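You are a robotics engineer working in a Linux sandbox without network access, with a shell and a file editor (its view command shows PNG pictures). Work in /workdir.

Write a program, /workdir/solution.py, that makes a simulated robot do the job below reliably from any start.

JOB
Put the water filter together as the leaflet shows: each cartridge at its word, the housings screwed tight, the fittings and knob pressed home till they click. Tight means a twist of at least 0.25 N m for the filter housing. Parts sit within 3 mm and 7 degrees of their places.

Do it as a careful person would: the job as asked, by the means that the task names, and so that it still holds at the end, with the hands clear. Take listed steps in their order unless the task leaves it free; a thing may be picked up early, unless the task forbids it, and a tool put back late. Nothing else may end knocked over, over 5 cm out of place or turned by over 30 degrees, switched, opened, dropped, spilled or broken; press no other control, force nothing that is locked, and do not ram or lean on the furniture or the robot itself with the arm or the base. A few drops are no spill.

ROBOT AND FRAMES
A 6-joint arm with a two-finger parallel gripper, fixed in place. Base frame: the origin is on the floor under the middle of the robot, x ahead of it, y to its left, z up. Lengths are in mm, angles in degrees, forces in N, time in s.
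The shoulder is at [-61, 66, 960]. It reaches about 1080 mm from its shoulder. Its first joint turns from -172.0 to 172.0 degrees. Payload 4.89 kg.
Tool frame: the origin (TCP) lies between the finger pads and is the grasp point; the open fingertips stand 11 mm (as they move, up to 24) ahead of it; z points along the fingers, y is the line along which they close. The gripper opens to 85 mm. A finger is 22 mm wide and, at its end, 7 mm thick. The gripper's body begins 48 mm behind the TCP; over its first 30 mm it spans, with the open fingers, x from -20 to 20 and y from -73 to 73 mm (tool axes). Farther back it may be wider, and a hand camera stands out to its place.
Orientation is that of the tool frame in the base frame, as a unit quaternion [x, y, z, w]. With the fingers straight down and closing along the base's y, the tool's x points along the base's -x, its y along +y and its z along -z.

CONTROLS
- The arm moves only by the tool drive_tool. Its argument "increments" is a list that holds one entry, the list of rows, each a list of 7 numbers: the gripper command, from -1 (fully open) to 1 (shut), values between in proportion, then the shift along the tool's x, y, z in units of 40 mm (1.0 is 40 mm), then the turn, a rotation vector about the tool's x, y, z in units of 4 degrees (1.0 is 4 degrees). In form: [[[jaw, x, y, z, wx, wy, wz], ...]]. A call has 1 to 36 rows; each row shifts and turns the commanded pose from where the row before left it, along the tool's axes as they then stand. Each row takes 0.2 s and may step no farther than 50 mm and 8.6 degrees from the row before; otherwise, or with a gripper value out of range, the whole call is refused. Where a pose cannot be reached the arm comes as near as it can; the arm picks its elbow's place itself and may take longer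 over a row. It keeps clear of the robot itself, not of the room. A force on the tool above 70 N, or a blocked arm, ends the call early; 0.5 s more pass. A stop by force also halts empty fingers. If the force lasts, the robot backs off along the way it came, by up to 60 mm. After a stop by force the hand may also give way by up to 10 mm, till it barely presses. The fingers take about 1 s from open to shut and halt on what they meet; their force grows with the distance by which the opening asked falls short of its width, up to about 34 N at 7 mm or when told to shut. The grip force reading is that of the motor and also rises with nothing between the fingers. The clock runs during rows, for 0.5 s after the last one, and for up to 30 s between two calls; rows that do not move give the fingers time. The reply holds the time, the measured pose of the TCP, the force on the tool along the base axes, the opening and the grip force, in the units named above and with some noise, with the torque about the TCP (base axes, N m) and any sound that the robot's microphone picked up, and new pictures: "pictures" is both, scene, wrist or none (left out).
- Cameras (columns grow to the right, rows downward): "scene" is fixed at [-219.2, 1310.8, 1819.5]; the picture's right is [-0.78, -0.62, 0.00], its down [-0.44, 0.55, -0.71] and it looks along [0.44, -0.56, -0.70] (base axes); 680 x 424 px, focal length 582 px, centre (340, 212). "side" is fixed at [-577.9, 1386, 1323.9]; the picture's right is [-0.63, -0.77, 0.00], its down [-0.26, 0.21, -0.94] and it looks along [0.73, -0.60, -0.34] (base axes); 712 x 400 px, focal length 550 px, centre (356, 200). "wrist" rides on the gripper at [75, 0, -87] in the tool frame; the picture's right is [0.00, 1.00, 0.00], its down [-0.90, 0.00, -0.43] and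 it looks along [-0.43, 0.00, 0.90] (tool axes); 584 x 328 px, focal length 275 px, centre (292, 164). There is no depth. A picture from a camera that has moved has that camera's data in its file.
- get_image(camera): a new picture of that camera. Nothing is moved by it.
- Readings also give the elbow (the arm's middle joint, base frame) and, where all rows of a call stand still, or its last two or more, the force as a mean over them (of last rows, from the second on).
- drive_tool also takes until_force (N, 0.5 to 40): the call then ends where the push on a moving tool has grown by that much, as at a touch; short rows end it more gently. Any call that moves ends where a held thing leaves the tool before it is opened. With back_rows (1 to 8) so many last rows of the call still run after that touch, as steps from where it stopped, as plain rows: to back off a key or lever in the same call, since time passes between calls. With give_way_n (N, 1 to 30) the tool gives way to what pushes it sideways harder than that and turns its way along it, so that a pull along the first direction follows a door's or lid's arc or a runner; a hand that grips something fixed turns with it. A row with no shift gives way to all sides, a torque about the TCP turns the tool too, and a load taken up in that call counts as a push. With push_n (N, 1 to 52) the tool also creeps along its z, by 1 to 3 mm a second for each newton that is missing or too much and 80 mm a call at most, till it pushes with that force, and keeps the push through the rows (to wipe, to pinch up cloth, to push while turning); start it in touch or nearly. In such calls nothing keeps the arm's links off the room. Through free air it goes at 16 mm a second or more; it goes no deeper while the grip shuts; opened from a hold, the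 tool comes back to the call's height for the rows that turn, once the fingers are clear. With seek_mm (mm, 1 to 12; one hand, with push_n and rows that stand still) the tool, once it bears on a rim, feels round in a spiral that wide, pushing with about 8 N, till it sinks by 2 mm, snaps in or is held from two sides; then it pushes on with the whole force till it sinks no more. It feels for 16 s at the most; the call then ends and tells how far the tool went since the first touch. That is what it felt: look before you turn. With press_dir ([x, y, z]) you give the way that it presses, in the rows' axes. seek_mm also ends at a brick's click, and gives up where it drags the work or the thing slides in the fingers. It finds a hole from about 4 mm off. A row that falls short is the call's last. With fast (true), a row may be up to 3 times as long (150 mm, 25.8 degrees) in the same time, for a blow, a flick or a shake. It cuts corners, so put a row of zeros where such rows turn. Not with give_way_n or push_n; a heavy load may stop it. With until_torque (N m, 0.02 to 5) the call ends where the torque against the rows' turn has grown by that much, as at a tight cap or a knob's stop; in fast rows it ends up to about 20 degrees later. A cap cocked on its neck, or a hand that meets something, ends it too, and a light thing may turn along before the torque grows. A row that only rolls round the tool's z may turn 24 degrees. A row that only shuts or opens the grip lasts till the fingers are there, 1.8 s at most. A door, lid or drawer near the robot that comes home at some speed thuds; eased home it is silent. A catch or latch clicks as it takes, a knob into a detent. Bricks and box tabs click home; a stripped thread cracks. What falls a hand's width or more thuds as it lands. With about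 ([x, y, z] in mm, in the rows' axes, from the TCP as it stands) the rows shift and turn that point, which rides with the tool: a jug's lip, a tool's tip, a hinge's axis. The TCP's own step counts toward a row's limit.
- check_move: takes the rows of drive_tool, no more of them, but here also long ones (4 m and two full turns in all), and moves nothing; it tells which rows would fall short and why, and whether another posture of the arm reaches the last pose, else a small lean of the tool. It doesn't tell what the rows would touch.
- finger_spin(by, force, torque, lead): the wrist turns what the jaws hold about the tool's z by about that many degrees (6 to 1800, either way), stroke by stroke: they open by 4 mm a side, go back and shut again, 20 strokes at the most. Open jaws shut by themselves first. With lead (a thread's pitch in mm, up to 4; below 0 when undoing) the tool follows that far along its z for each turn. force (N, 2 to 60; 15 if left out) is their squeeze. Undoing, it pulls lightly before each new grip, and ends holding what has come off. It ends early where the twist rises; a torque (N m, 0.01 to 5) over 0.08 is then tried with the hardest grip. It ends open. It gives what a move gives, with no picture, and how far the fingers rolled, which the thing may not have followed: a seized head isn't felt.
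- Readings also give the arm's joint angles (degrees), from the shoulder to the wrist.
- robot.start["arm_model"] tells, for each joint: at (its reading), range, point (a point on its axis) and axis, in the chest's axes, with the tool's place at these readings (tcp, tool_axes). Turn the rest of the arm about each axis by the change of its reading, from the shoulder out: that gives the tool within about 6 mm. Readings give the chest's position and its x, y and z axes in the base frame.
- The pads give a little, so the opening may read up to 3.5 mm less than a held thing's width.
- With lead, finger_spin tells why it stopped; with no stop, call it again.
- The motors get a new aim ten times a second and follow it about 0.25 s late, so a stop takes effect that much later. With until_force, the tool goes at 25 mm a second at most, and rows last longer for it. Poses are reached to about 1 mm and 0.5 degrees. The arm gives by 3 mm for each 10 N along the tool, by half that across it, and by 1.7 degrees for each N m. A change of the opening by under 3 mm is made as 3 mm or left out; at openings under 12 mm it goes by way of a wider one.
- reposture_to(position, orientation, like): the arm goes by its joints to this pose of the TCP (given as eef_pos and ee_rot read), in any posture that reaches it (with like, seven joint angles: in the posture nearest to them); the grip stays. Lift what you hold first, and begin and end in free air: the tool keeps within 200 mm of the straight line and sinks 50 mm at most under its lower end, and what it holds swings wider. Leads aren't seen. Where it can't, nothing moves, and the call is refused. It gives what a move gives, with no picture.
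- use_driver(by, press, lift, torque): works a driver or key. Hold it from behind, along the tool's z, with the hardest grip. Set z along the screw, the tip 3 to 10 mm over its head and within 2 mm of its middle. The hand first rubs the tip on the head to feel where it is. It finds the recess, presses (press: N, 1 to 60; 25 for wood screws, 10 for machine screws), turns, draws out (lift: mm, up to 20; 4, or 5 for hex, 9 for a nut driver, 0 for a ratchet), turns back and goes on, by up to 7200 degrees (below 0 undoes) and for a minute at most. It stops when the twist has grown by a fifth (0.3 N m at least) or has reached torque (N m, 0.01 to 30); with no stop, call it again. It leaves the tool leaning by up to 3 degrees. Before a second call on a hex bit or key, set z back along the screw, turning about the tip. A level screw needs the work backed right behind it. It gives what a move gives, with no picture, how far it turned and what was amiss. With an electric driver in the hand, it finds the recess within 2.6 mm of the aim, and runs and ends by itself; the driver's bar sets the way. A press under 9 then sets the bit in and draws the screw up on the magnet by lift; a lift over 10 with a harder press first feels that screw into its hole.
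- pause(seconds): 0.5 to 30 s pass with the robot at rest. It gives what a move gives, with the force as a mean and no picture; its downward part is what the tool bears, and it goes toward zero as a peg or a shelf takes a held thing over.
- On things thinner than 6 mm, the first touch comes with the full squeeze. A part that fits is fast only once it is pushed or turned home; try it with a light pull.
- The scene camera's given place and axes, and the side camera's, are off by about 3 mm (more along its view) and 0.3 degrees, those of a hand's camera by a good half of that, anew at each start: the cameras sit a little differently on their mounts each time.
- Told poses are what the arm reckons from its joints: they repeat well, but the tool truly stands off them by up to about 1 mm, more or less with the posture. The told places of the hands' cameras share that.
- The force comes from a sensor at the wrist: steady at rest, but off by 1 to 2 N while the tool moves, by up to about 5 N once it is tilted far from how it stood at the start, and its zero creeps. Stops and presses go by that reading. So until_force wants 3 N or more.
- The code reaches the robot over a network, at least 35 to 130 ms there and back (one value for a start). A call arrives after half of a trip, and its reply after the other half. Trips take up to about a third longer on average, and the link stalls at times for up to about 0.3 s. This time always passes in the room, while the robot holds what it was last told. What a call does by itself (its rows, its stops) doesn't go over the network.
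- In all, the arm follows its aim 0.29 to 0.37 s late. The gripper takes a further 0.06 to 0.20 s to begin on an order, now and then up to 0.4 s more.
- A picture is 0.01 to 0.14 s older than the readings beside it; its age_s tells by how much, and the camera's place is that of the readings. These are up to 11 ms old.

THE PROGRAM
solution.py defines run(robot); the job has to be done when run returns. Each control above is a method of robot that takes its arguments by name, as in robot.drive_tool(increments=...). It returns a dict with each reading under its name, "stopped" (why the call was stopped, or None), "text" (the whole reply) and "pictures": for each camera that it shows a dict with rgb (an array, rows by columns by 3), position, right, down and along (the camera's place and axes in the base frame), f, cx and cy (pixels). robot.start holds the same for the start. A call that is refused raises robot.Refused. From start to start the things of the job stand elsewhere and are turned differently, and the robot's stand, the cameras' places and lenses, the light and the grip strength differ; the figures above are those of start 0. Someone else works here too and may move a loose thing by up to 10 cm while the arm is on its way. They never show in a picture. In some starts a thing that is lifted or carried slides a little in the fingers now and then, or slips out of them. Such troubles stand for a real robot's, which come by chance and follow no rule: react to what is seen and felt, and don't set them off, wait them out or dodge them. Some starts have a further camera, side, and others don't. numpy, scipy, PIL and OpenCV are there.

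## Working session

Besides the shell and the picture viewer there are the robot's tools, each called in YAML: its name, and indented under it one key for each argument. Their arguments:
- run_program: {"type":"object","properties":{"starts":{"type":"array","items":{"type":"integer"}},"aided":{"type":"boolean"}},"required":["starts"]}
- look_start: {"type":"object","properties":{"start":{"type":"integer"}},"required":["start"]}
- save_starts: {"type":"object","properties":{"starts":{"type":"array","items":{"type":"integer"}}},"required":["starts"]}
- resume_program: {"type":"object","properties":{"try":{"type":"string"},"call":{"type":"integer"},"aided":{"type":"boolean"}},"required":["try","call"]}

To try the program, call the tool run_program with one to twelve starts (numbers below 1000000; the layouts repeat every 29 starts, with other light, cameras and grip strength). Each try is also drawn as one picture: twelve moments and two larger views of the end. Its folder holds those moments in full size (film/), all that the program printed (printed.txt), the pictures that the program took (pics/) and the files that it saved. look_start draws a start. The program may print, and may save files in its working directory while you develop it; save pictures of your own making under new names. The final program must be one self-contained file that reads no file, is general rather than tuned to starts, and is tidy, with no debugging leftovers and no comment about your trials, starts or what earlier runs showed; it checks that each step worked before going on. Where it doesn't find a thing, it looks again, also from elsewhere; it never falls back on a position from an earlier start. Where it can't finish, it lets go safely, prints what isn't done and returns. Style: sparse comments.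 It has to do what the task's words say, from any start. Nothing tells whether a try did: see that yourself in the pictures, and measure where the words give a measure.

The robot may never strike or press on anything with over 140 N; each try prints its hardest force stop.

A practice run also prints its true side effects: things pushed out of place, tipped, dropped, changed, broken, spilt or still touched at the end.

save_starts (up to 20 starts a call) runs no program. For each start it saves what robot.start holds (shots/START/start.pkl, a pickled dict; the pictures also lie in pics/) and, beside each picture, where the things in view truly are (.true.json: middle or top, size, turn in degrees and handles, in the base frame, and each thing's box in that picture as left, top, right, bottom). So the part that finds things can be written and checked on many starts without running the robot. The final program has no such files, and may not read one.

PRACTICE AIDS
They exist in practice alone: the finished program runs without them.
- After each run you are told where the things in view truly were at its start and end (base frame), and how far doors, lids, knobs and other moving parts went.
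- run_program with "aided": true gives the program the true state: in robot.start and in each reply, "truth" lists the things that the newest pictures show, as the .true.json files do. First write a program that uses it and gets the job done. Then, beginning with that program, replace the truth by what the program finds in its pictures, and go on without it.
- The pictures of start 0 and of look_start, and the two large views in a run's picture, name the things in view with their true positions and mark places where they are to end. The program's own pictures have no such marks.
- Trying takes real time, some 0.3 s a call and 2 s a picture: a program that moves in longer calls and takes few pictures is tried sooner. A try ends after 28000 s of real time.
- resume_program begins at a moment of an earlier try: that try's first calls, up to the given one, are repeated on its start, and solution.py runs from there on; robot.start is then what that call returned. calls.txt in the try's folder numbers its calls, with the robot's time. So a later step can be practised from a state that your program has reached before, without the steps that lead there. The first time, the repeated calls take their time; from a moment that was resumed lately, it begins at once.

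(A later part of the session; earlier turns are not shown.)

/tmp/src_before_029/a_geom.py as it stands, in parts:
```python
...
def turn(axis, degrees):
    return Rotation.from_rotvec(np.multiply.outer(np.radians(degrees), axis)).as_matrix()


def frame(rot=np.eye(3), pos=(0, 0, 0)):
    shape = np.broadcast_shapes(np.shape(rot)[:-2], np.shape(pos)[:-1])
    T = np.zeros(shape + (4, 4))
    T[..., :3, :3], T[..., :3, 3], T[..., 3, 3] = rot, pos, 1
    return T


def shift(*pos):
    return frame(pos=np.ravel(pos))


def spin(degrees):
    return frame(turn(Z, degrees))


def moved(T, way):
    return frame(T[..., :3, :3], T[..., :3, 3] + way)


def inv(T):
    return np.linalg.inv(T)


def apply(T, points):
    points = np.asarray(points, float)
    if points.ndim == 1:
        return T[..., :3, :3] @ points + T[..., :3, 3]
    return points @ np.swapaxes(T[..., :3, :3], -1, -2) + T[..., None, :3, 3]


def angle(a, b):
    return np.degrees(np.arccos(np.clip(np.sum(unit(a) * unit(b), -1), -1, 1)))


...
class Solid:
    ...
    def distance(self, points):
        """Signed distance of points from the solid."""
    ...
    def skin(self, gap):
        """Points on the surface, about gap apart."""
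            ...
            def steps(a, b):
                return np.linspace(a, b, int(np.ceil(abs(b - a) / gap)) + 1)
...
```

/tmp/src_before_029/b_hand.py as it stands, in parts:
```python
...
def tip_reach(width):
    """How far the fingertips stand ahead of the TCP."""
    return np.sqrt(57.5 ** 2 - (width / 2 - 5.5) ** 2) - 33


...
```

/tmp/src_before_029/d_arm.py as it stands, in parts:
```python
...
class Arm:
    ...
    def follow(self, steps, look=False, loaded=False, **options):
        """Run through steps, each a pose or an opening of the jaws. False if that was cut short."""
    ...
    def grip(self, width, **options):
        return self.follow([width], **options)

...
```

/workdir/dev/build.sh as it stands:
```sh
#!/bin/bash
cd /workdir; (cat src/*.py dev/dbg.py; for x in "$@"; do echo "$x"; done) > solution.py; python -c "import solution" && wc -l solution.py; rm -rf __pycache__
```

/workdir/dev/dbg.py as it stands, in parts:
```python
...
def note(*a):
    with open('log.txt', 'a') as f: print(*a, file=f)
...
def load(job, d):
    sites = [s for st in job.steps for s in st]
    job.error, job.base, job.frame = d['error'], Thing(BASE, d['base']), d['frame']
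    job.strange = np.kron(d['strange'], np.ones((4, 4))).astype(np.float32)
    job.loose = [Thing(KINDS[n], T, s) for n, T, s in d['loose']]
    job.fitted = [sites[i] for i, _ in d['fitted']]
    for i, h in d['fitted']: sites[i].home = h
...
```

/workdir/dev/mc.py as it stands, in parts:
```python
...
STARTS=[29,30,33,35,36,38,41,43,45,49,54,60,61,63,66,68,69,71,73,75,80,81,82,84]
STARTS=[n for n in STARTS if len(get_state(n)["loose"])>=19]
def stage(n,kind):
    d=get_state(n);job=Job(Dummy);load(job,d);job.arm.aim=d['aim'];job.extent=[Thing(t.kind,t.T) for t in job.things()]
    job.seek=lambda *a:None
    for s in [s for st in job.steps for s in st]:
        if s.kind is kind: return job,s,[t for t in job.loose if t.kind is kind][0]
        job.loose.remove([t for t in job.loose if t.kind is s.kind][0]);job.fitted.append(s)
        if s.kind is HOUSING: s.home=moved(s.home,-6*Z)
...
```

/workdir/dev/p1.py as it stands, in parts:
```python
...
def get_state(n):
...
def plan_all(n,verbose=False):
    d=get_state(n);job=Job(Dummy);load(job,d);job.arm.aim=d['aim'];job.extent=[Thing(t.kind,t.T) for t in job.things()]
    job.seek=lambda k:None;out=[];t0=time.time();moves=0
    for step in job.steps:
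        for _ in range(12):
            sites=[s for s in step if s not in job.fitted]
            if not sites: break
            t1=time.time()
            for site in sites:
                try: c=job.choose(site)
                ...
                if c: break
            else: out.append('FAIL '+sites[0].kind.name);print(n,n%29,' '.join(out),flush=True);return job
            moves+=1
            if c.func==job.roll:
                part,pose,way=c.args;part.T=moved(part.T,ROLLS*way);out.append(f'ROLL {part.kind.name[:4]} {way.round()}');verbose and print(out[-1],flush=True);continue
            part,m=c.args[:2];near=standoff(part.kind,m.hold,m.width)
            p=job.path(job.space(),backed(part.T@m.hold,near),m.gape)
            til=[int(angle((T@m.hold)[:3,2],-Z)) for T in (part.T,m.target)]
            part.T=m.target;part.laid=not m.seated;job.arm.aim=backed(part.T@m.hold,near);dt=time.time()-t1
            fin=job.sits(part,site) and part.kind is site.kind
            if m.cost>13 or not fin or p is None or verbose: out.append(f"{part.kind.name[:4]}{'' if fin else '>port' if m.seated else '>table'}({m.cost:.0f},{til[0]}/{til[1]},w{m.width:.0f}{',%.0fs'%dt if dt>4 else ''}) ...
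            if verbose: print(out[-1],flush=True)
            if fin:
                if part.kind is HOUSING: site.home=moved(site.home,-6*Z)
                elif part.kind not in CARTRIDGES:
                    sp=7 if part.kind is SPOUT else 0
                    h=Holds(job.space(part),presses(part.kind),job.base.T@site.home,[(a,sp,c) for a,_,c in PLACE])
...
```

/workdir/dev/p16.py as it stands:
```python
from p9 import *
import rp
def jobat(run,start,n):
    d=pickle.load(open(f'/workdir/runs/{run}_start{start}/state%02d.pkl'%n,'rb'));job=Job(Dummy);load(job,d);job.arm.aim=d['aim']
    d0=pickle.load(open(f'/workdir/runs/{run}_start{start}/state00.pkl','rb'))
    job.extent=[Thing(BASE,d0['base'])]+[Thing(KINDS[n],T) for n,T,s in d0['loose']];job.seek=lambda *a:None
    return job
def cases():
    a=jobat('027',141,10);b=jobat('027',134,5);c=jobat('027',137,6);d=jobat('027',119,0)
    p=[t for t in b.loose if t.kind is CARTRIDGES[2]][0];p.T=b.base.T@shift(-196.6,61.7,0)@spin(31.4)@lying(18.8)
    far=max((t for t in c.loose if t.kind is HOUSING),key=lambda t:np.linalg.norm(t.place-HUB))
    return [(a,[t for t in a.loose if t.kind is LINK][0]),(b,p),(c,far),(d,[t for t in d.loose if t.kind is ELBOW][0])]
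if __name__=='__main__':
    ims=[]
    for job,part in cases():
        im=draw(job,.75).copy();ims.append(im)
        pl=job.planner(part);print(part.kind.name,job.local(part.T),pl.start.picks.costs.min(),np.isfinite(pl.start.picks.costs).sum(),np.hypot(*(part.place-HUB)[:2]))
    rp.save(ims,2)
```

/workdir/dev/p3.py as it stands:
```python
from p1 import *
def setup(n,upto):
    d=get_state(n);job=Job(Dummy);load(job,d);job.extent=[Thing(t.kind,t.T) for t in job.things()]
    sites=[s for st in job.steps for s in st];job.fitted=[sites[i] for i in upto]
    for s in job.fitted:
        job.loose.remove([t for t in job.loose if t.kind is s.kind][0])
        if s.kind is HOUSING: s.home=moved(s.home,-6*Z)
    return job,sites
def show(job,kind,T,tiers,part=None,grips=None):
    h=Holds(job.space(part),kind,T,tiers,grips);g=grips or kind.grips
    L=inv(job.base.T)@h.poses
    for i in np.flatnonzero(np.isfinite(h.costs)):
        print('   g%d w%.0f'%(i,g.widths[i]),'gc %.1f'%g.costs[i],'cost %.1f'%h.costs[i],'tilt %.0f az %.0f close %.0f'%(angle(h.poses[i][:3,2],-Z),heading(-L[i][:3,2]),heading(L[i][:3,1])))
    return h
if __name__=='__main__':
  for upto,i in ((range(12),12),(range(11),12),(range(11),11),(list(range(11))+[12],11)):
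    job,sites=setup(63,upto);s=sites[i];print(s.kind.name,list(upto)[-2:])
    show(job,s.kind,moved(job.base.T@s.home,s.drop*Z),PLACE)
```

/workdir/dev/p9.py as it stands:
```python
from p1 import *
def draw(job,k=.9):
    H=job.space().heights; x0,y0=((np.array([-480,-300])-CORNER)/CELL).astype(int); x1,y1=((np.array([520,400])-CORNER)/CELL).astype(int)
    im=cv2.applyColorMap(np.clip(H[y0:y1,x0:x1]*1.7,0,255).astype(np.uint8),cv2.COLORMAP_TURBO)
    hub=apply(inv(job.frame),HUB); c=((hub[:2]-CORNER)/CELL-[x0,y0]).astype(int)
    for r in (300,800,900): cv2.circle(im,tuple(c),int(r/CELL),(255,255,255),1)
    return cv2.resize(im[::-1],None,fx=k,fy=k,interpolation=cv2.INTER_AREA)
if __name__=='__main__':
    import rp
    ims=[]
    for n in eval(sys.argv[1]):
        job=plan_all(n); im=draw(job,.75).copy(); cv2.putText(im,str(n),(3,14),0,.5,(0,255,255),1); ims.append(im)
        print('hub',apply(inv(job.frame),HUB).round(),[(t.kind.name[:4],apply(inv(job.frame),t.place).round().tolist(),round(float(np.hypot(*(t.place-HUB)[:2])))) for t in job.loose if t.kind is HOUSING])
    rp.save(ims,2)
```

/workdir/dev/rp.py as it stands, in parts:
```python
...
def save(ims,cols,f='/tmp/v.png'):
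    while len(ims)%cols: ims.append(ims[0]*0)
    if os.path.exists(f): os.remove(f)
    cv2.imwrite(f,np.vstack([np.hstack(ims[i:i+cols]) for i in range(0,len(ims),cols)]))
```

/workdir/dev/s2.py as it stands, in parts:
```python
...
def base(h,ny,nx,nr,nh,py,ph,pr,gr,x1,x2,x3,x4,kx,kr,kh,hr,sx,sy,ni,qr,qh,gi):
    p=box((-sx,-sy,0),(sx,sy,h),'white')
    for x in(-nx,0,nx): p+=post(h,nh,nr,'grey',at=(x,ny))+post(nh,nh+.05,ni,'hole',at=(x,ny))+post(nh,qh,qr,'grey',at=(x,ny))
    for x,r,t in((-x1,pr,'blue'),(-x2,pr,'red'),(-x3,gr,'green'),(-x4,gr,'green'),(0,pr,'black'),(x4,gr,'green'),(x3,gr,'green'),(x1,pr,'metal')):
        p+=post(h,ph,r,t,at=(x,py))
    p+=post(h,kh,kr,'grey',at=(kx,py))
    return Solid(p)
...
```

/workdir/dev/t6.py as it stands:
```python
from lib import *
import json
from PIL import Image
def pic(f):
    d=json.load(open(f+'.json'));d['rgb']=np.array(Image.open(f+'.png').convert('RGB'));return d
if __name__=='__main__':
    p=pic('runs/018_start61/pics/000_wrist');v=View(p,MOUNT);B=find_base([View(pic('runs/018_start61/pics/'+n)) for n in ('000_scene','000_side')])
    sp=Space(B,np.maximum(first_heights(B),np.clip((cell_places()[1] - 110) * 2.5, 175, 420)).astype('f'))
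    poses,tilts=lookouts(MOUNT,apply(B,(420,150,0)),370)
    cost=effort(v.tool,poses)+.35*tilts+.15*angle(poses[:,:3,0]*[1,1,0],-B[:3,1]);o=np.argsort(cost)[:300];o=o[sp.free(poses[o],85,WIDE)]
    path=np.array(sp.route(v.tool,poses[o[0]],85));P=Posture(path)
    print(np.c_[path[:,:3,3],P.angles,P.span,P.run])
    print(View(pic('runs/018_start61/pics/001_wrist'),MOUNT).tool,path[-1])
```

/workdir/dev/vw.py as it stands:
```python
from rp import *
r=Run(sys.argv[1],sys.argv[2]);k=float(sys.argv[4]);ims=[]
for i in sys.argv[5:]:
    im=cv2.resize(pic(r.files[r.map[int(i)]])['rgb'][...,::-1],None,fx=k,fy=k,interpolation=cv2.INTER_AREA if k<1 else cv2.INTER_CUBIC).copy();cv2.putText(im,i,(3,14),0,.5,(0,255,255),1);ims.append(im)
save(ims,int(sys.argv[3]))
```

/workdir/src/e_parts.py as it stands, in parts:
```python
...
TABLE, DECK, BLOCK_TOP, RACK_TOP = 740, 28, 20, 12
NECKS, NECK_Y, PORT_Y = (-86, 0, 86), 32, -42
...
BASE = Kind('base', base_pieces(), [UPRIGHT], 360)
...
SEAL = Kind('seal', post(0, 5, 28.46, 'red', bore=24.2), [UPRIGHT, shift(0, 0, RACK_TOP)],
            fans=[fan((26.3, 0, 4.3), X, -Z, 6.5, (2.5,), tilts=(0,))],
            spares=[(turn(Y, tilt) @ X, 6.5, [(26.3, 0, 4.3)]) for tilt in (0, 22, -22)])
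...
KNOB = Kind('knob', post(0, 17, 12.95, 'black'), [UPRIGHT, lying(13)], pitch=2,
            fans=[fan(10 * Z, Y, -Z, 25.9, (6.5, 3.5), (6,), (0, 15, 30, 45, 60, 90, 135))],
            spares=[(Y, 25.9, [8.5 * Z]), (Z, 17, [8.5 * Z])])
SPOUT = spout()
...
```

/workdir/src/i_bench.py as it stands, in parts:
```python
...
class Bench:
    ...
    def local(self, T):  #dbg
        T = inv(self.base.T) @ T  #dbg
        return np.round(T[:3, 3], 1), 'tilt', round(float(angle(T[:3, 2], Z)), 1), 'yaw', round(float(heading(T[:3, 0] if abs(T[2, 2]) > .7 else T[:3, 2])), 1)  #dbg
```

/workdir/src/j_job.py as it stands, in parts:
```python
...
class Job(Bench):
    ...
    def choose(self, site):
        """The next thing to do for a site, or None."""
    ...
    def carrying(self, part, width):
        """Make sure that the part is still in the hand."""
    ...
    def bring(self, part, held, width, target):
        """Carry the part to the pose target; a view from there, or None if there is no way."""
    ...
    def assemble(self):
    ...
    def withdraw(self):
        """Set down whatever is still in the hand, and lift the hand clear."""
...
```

```bash
cd /workdir/dev; sed -i 's/job.extent=\[Thing(t.kind,t.T) for t in job.things()\]/job.extent=footing(job.things())/' mc.py p1.py p10.py p3.py; sed -i "s/job.extent=\[Thing(BASE,d0\['base'\])\]+\[Thing(KINDS\[n\],T) for n,T,s in d0\['loose'\]\]/job.extent=footing([Thing(BASE,d0['base'])]+[Thing(KINDS[n],T) for n,T,s in d0['loose']])/" p16.py; tail -8 p1.py
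cat > f3.py <<'E'
from mc import *
def perch(rng,x0):
    # ring hooked over a neck
    off=rng.uniform(4,22);way=rng.uniform(0,360)
    best=None
    for tilt in np.arange(0,60,1.):
        T=shift(x0,NECK_Y,0)@spin(way)@shift(off,0,0)@frame(turn(Y,tilt))
        T=moved(T,(DECK-apply(T,SEAL.points)[:,2].min())*Z)
        if BASE.solid.distance(apply(T,SEAL.solid.skin(1.5))).min()>-.4: return T
for i in range(24):
    rng=np.random.default_rng(i);job,site,part=stage(STARTS[i%len(STARTS)],SEAL)
    L=perch(rng,NECKS[i%3])
    if L is None: continue
    part.T=job.base.T@L;part.slack=.2;t=time.time()
    a=job.choose(job.steps[0][i%3])
    print(i,job.local(part.T),a and (a.func.__name__,a.args[0] is part,a.args[1].seated,a.args[1].firm,a.args[1].gape,np.round(angle((part.T@a.args[1].hold)[:3,2],-Z)),np.round(apply(a.args[1].hold,tip_reach(6.5)*Z),1)),round(time.time()-t,1),flush=True)
E
(OMP_NUM_THREADS=1 python f3.py > /tmp/f3.txt 2>&1 &) ; OMP_NUM_THREADS=1 timeout 560 python p1.py "[29,30,33,35,36,38,41,43,45,49,50,54,56,60,61,63,66,68,69,71,73,75,80,81,82,84]" | cut -c1-220; cat /tmp/f3.txt
```

```text
                    sp=7 if part.kind is SPOUT else 0
                    h=Holds(job.space(part),presses(part.kind),job.base.T@site.home,[(a,sp,c) for a,_,c in PLACE])
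                    if h.costs.min()>4 and part.kind is not SEAL: out.append(f'press {part.kind.name} {h.costs.min():.0f}')
                job.loose.remove(part);job.fitted.append(site)
        else: out.append('LOOP')
    print(n,n%29,' '.join(out),'| %d moves %.0fs'%(moves,time.time()-t0),flush=True);return job
if __name__=='__main__':
    for n in eval(sys.argv[1]): plan_all(n,len(sys.argv)>2)
29 0 hous>table(11,29/29,w56,4s) stop>table(15,0/0,w16) elbo>port(18,29/60,w33) spou>table(17,14/14,w9,6s) | 20 moves 34s
30 1 hous>table(11,10/9,w56,4s) stop(13,29/60,w16) elbo>table(4,0/0,w36) elbo>port(16,45/45,w33) spou>table(14,4/4,w9,5s) | 20 moves 28s
33 4 hous(16,35/70,w56) stop>table(17,14/15,w16) elbo>table(22,0/0,w33) elbo>port(16,45/44,w33) spou>port(14,34/59,w9) | 20 moves 22s
35 6 elbo>port(17,30/59,w33) | 17 moves 18s
36 7 stop>table(14,0/0,w16) elbo>port(16,37/52,w33) | 18 moves 18s
38 9 hous>table(11,15/15,w56) elbo>table(6,15/14,w36) elbo>port(17,30/60,w33) spou>port(13,24/70,w9) | 20 moves 21s
41 12 hous>table(11,15/15,w56) elbo>port(17,30/60,w33) spou>port(15,24/70,w9) | 19 moves 17s
43 14 hous>table(26,33/14,w56) ROLL knob [-5. -0.  0.] stop(13,29/60,w16) elbo>port(18,29/60,w33) knob>table(24,33/29,w26) | 20 moves 21s
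45 16 hous>table(14,30/29,w56) hous>table(25,30/0,w56) stop(14,29/59,w16) elbo>table(22,0/0,w33) elbo>port(16,45/44,w33) | 20 moves 20s
49 20 stop>table(14,0/0,w16) elbo>port(18,29/59,w33) spou>table(14,4/4,w9) | 19 moves 16s
50 21 ROLL hous [-11.   3.   0.] hous>table(19,28/14,w56) hous>table(11,4/0,w56) hous>table(12,14/0,w56) link>table(9,0/0,w11) stop>table(6,0/0,w28) elbo>port(17,37/52,w33) spou>table(3,25/25,w16) spou>table(23,10/10,w9)
54 25 hous>table(15,15/0,w56) hous(14,29/60,w56) link>table(7,1/1,w43) stop>table(19,14/14,w16) elbo>table(32,0/0,w33) elbo>port(17,44/44,w33) | 21 moves 21s
56 27 spou>table(10,33/10,w9) hous>table(9,0/0,w56) elbo>table(22,0/0,w33) elbo>port(16,38/51,w33) spou>port(13,34/59,w9) spou>table(6,51/42,w9) spou>port(13,42/51,w9) spou>table(6,51/42,w9) spou>port(13,42/51,w9) spou>t
60 2 link>table(10,14/14,w11) stop>table(18,9/9,w16) elbo>table(24,14/14,w33) elbo>port(17,45/45,w33) spou>table(17,25/25,w16) | 21 moves 20s
61 3 stop>table(15,0/0,w16) elbo>table(6,0/0,w33) elbo>table(15,0/0,w33) spou>port(15,34/59,w9) | 20 moves 15s
63 5 hous>table(10,15/14,w56) link(15,45/44,w42) stop(16,29/59,w16) elbo>table(6,0/0,w13) elbo>port(15,44/44,w33) spou>table(20,10/11,w9) | 20 moves 19s
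66 8 hous(16,35/70,w56) stop>table(17,29/29,w16) elbo>table(23,9/9,w33) elbo>port(17,37/52,w33) | 19 moves 16s
68 10 hous>table(9,14/14,w56,4s) elbo>table(6,15/14,w45) elbo>port(16,37/51,w33) spou>port(14,34/60,w9) | 20 moves 15s
69 11 stop>table(13,15/15,w16) elbo>table(6,14/14,w36) elbo>port(17,29/59,w33) | 19 moves 13s
71 13 hous(22,35/70,w56) hous>table(14,29/33,w56) stop>table(13,0/0,w16) elbo>table(23,0/0,w33) elbo>port(17,45/45,w33) | 20 moves 18s
73 15 elbo>port(20,29/59,w33) spou>port(15,24/70,w9) | 18 moves 16s
75 17 seal(15,0/0,w6) hous>table(22,31/10,w56,5s) link>table(9,0/0,w11) stop>table(17,15/15,w16) elbo>table(23,14/15,w33) elbo>port(16,44/45,w33) FAIL knob
80 22 hous>table(24,29/33,w56) stop>table(18,14/15,w16) elbo>table(24,0/0,w33) elbo>port(17,44/44,w33) spou>port(14,34/59,w9) | 21 moves 30s
81 23 hous>table(17,21/15,w56,5s) stop>table(13,0/0,w16) elbo>port(17,30/59,w33) spou>table(13,25/26,w16,5s) | 20 moves 27s
82 24 hous>table(16,29/30,w56) stop>table(17,14/14,w16) elbo>table(25,0/0,w33) elbo>port(16,37/52,w33) spou>port(15,24/69,w9) | 21 moves 23s
84 26 hous>table(15,29/29,w56) hous>table(12,14/15,w56) link>table(9,14/14,w11) stop>table(14,0/0,w16) elbo>port(17,30/60,w33) spou>table(14,4/4,w9) | 22 moves 21s
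0 (array([-87.9,  47.3,  40. ]), 'tilt', 25.0, 'yaw', 97.1) ('carry', True, False, np.True_, np.float64(13.5), np.float64(25.0), array([25.4, -6.8,  1.8])) 1.4
1 (array([12.6, 28. , 40. ]), 'tilt', 25.0, 'yaw', -17.8) ('carry', True, False, np.True_, np.float64(18.5), np.float64(4.0), array([-11.9, -24.3,   2.6])) 1.8
2 (array([83.4, 40.3, 40.5]), 'tilt', 26.0, 'yaw', 107.5) ('carry', True, False, np.True_, np.float64(18.5), np.float64(27.0), array([-13.3, -25.3,   6.9])) 1.4
3 (array([-85.5,  37.5,  40.9]), 'tilt', 27.0, 'yaw', 85.3) ('carry', True, False, np.False_, np.float64(24.5), np.float64(5.0), array([-25.4,   0. ,   2. ])) 2.0
4 (array([-20.9,  30.5,  40.9]), 'tilt', 27.0, 'yaw', -175.9) ('carry', True, False, np.True_, np.float64(24.5), np.float64(4.0), array([-11.9, -24.3,   2.6])) 3.4
5 (array([92.6, 14.7, 40.9]), 'tilt', 27.0, 'yaw', -69.1) ('carry', True, False, np.True_, np.float64(24.5), np.float64(4.0), array([-11.9, -24.3,   2.6])) 2.8
6 (array([-93.6,  43.4,  40. ]), 'tilt', 25.0, 'yaw', 123.6) ('carry', True, False, np.True_, np.float64(18.5), np.float64(4.0), array([-11.9,  24.3,   2.6])) 1.8
7 (array([12.2, 22.8, 40. ]), 'tilt', 25.0, 'yaw', -37.0) ('carry', False, False, np.True_, np.float64(63.3), np.float64(83.0), array([ 7.6, -4.4, 46.4])) 2.4
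8 (array([95.9, 31.2, 40.5]), 'tilt', 26.0, 'yaw', -4.6) ('carry', True, False, np.False_, np.float64(18.5), np.float64(11.0), array([ -5.8, -26.9,   4. ])) 2.0
9 (array([-90.5,  51.1,  40.9]), 'tilt', 27.0, 'yaw', 103.3) ('carry', True, False, np.True_, np.float64(24.5), np.float64(4.0), array([-11.9,  24.3,   2.6])) 3.1
10 (array([ 5.6, 52.5, 40.9]), 'tilt', 27.0, 'yaw', 74.8) ('carry', True, False, np.True_, np.float64(18.5), np.float64(27.0), array([ 22.8, -13.1,   1.8])) 1.7
11 (array([79.7, 32. , 40.9]), 'tilt', 27.0, 'yaw', 179.7) ('carry', True, False, np.False_, np.float64(24.5), np.float64(5.0), array([-25.4,   0. ,   2. ])) 2.7
12 (array([-78. ,  29.2,  40.9]), 'tilt', 27.0, 'yaw', -19.2) ('carry', True, False, np.False_, np.float64(24.5), np.float64(5.0), array([-25.4,   0. ,   2. ])) 2.0
13 (array([12. , 16.6, 40.9]), 'tilt', 27.0, 'yaw', -52.1) ('carry', True, False, np.True_, np.float64(24.5), np.float64(4.0), array([-11.9,  24.3,   2.6])) 2.6
14 (array([73.8, 46.5, 40.9]), 'tilt', 27.0, 'yaw', 129.9) ('carry', True, False, np.True_, np.float64(24.5), np.float64(4.0), array([-11.9,  24.3,   2.6])) 2.7
15 (array([-79.4,  16.9,  40.9]), 'tilt', 27.0, 'yaw', -66.3) ('carry', True, False, np.True_, np.float64(24.5), np.float64(4.0), array([-11.9, -24.3,   2.6])) 2.3
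16 (array([-12.9,  38. ,  40. ]), 'tilt', 25.0, 'yaw', 155.1) ('carry', True, False, np.True_, np.float64(18.5), np.float64(4.0), array([-11.9, -24.3,   2.6])) 1.9
17 (array([96.2, 48.3, 40.9]), 'tilt', 27.0, 'yaw', 58.0) ('carry', True, False, np.True_, np.float64(18.5), np.float64(27.0), array([22.8, 13.1,  1.8])) 1.3
18 (array([-88.3,  21. ,  40.5]), 'tilt', 26.0, 'yaw', -101.7) ('carry', True, False, np.True_, np.float64(18.5), np.float64(12.0), array([-12.4, -25.1,   4.8])) 2.1
19 (array([10.3, 26.8, 40.5]), 'tilt', 26.0, 'yaw', -26.7) ('carry', True, False, np.True_, np.float64(18.5), np.float64(12.0), array([-12.4, -25.1,   4.8])) 3.1
20 (array([77.2, 34.2, 40.5]), 'tilt', 26.0, 'yaw', 166.0) ('carry', True, False, np.False_, np.float64(18.5), np.float64(11.0), array([ -5.8, -26.9,   4. ])) 1.8
21 (array([-100.2,   20.9,   40.9]), 'tilt', 27.0, 'yaw', -141.9) ('carry', True, False, np.True_, np.float64(24.5), np.float64(4.0), array([-11.9,  24.3,   2.6])) 3.2
22 (array([ 3.3, 42.1, 40.5]), 'tilt', 26.0, 'yaw', 71.7) ('carry', True, False, np.True_, np.float64(18.5), np.float64(27.0), array([-13.3, -25.3,   6.9])) 2.5
23 (array([75.6, 19.2, 40.9]), 'tilt', 27.0, 'yaw', -129.1) ('carry', True, False, np.True_, np.float64(24.5), np.float64(4.0), array([-11.9,  24.3,   2.6])) 2.7
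```

```bash
cd /workdir/dev; cat > f4.py <<'E'
from p16 import *
ims=[]
for run,st in (('028',224),):
    j=jobat(run,st,0)
    for t in j.loose: print(t.kind.name,j.local(t.T),t.slack,np.round(apply(inv(j.base.T)@t.T,t.kind.points).min(0)))
for n in (75,56,43):
    d=get_state(n);job=Job(Dummy);load(job,d)
    print(n,[(t.kind.name,job.local(t.T),t.slack) for t in job.loose if t.kind in (KNOB,SPOUT)])
    ims.append(draw(job,.6))
rp.save(ims,2)
E
OMP_NUM_THREADS=1 python f4.py; python vw.py 028 224 2 1 2 5 && cp /tmp/v.png /tmp/v1.png; OMP_NUM_THREADS=1 python f4.py >/dev/null
```

```text
leaflet (array([  0.3, 202.2,   0. ]), 'tilt', 0.0, 'yaw', 0.2) 0.01 [-210.  201.   -0.]
block (array([250.5,   9.8,   0. ]), 'tilt', 0.0, 'yaw', 0.0) 0.01 [186. -88.  -0.]
rack (array([   0. , -144.7,    0. ]), 'tilt', 0.0, 'yaw', -0.0) 0.01 [-125. -165.   -0.]
housing (array([-237. , -105.6,   27.8]), 'tilt', 90.0, 'yaw', -164.9) 0.01 [-338. -158.   -0.]
housing (array([-324.3,  115. ,   27.8]), 'tilt', 90.0, 'yaw', 73.0) 0.01 [-351.  107.   -0.]
mineral cartridge (array([-197.1,   28. ,    0. ]), 'tilt', 0.0, 'yaw', -0.0) 0.01 [-216.    9.   -0.]
carbon cartridge (array([-189.2,  -52.2,    0. ]), 'tilt', 0.0, 'yaw', 0.0) 0.01 [-208.  -71.   -0.]
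silt cartridge (array([-206.1,  129.4,    0. ]), 'tilt', 0.0, 'yaw', -0.0) 0.01 [-225.  111.    0.]
seal (array([   0.1, -144.6,   12. ]), 'tilt', 0.0, 'yaw', -0.0) 0.01 [ -28. -173.   12.]
seal (array([  88.1, -144.3,   12. ]), 'tilt', 0.0, 'yaw', -0.0) 0.01 [  60. -173.   12.]
seal (array([ -88. , -144.4,   12. ]), 'tilt', 0.0, 'yaw', -0.0) 0.01 [-116. -173.   12.]
link (array([223.4, 124.6,  -0. ]), 'tilt', 0.0, 'yaw', 34.8) 0.01 [205. 110.  -0.]
link (array([334.8, -18.2,   0. ]), 'tilt', 0.0, 'yaw', 80.0) 0.01 [326. -39.  -0.]
elbow (array([ 246.6, -206.2,    8. ]), 'tilt', 90.0, 'yaw', 80.0) 0.01 [ 241. -207.    0.]
stopper (array([327.9,  39.4,   7.8]), 'tilt', 90.0, 'yaw', -91.9) 0.01 [319.  13.   0.]
gauge (array([108.5, 124.6,  -0. ]), 'tilt', 0.0, 'yaw', -0.0) 0.01 [ 92. 108.  -0.]
knob (array([ 232.5, -140.5,    0. ]), 'tilt', 0.0, 'yaw', 0.0) 0.01 [ 220. -153.    0.]
spout (array([ 181.4, -269.9,   12.3]), 'tilt', 94.1, 'yaw', 76.7) 0.01 [ 156. -271.   -0.]
housing (array([-231.3,   42.3,   28.4]), 'tilt', 92.2, 'yaw', -172.9) 0.2 [-332.    3.   -3.]
75 [('knob', (array([-140.8, -135. ,   -0. ]), 'tilt', 0.0, 'yaw', 0.0), 0.01)]
56 [('knob', (array([ 161.2, -128.9,   -0. ]), 'tilt', 0.0, 'yaw', 0.0), 0.01), ('spout', (array([193.5, -58.1,   6.9]), 'tilt', 71.4, 'yaw', 147.4), 3)]
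43 [('knob', (array([-387.3,   49. ,   13. ]), 'tilt', 90.0, 'yaw', -89.0), 0.01), ('spout', (array([330.8, -76.6,  12.3]), 'tilt', 94.1, 'yaw', -153.4), 0.01)]
```

View /tmp/v1.png

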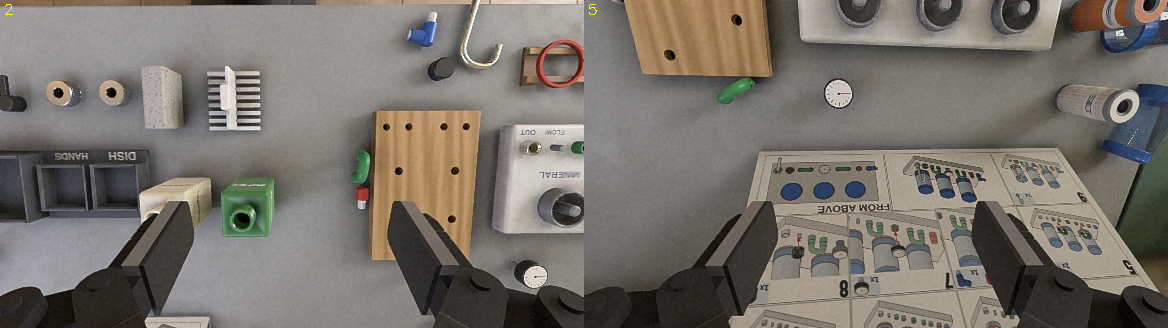

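View /tmp/v.png

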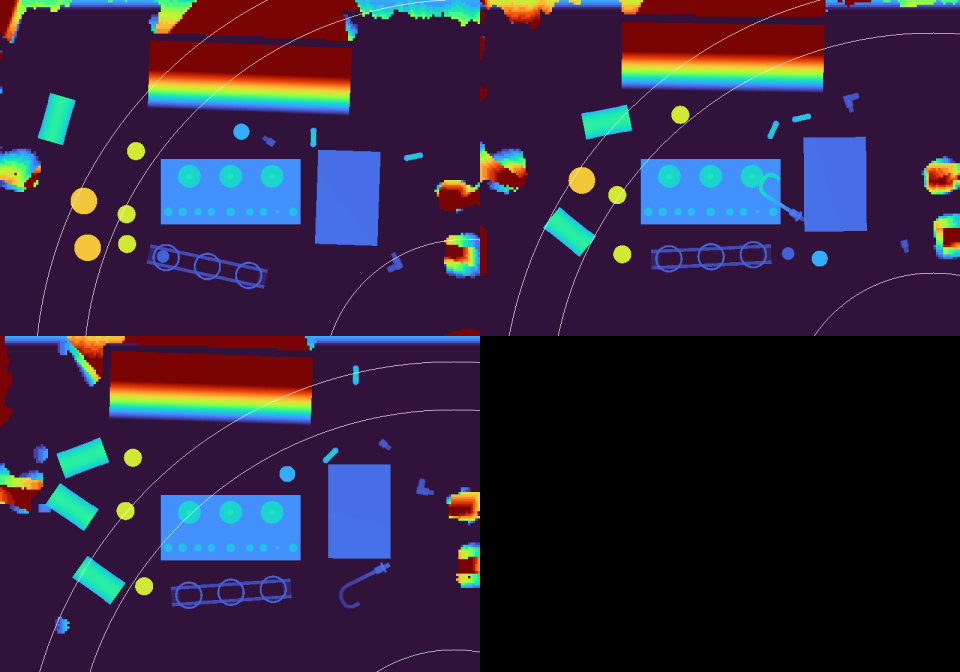

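```bash
cd /workdir/dev; sed -i 's/part.T=m.target;part.laid=not m.seated;/part.T=m.target;part.laid=not m.seated;part.site=site if m.seated else None;part.slack=1 if m.seated else .01;/' p1.py
cat > e14.py <<'E'


class Clumsy(Job):
    rng = np.random.default_rng(int(os.getcwd().split('start')[-1]) if 'start' in os.getcwd() else 0)
    dropped = []

    def insert(self, part, held, move, site):
        if len(self.dropped) < 2:
            off = self.rng.normal(0, 9, 3) * [1, 1, 0] + self.base.T[:3, 1] * -self.rng.choice([0, 0, 0, 25, 60]) + self.rng.uniform(30, 55) * Z
            self.bring(part, held, move.width, moved(move.target, off))
            self.dropped.append(off.round())
            note('LET FALL', off)
            self.arm.follow([move.width + 5, moved(self.arm.aim, 20 * Z), moved(self.arm.aim, 40 * Z)])
            self.arm.grip(0)
            self.carrying(part, move.width)
            note('STILL HELD')
        return Job.insert(self, part, held, move, site)


LIMIT = 700


def run(robot):
    job = Clumsy(robot)
    job.steps = job.steps[:1]
    try:
        job.assemble()
    except Stuck as reason:
        print('Stopped:', reason)
    job.withdraw()
    print(job.dropped, len(job.fitted))
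E
cd ..; dev/build.sh "$(cat dev/e14.py)"
```

```text
2526 solution.py
```

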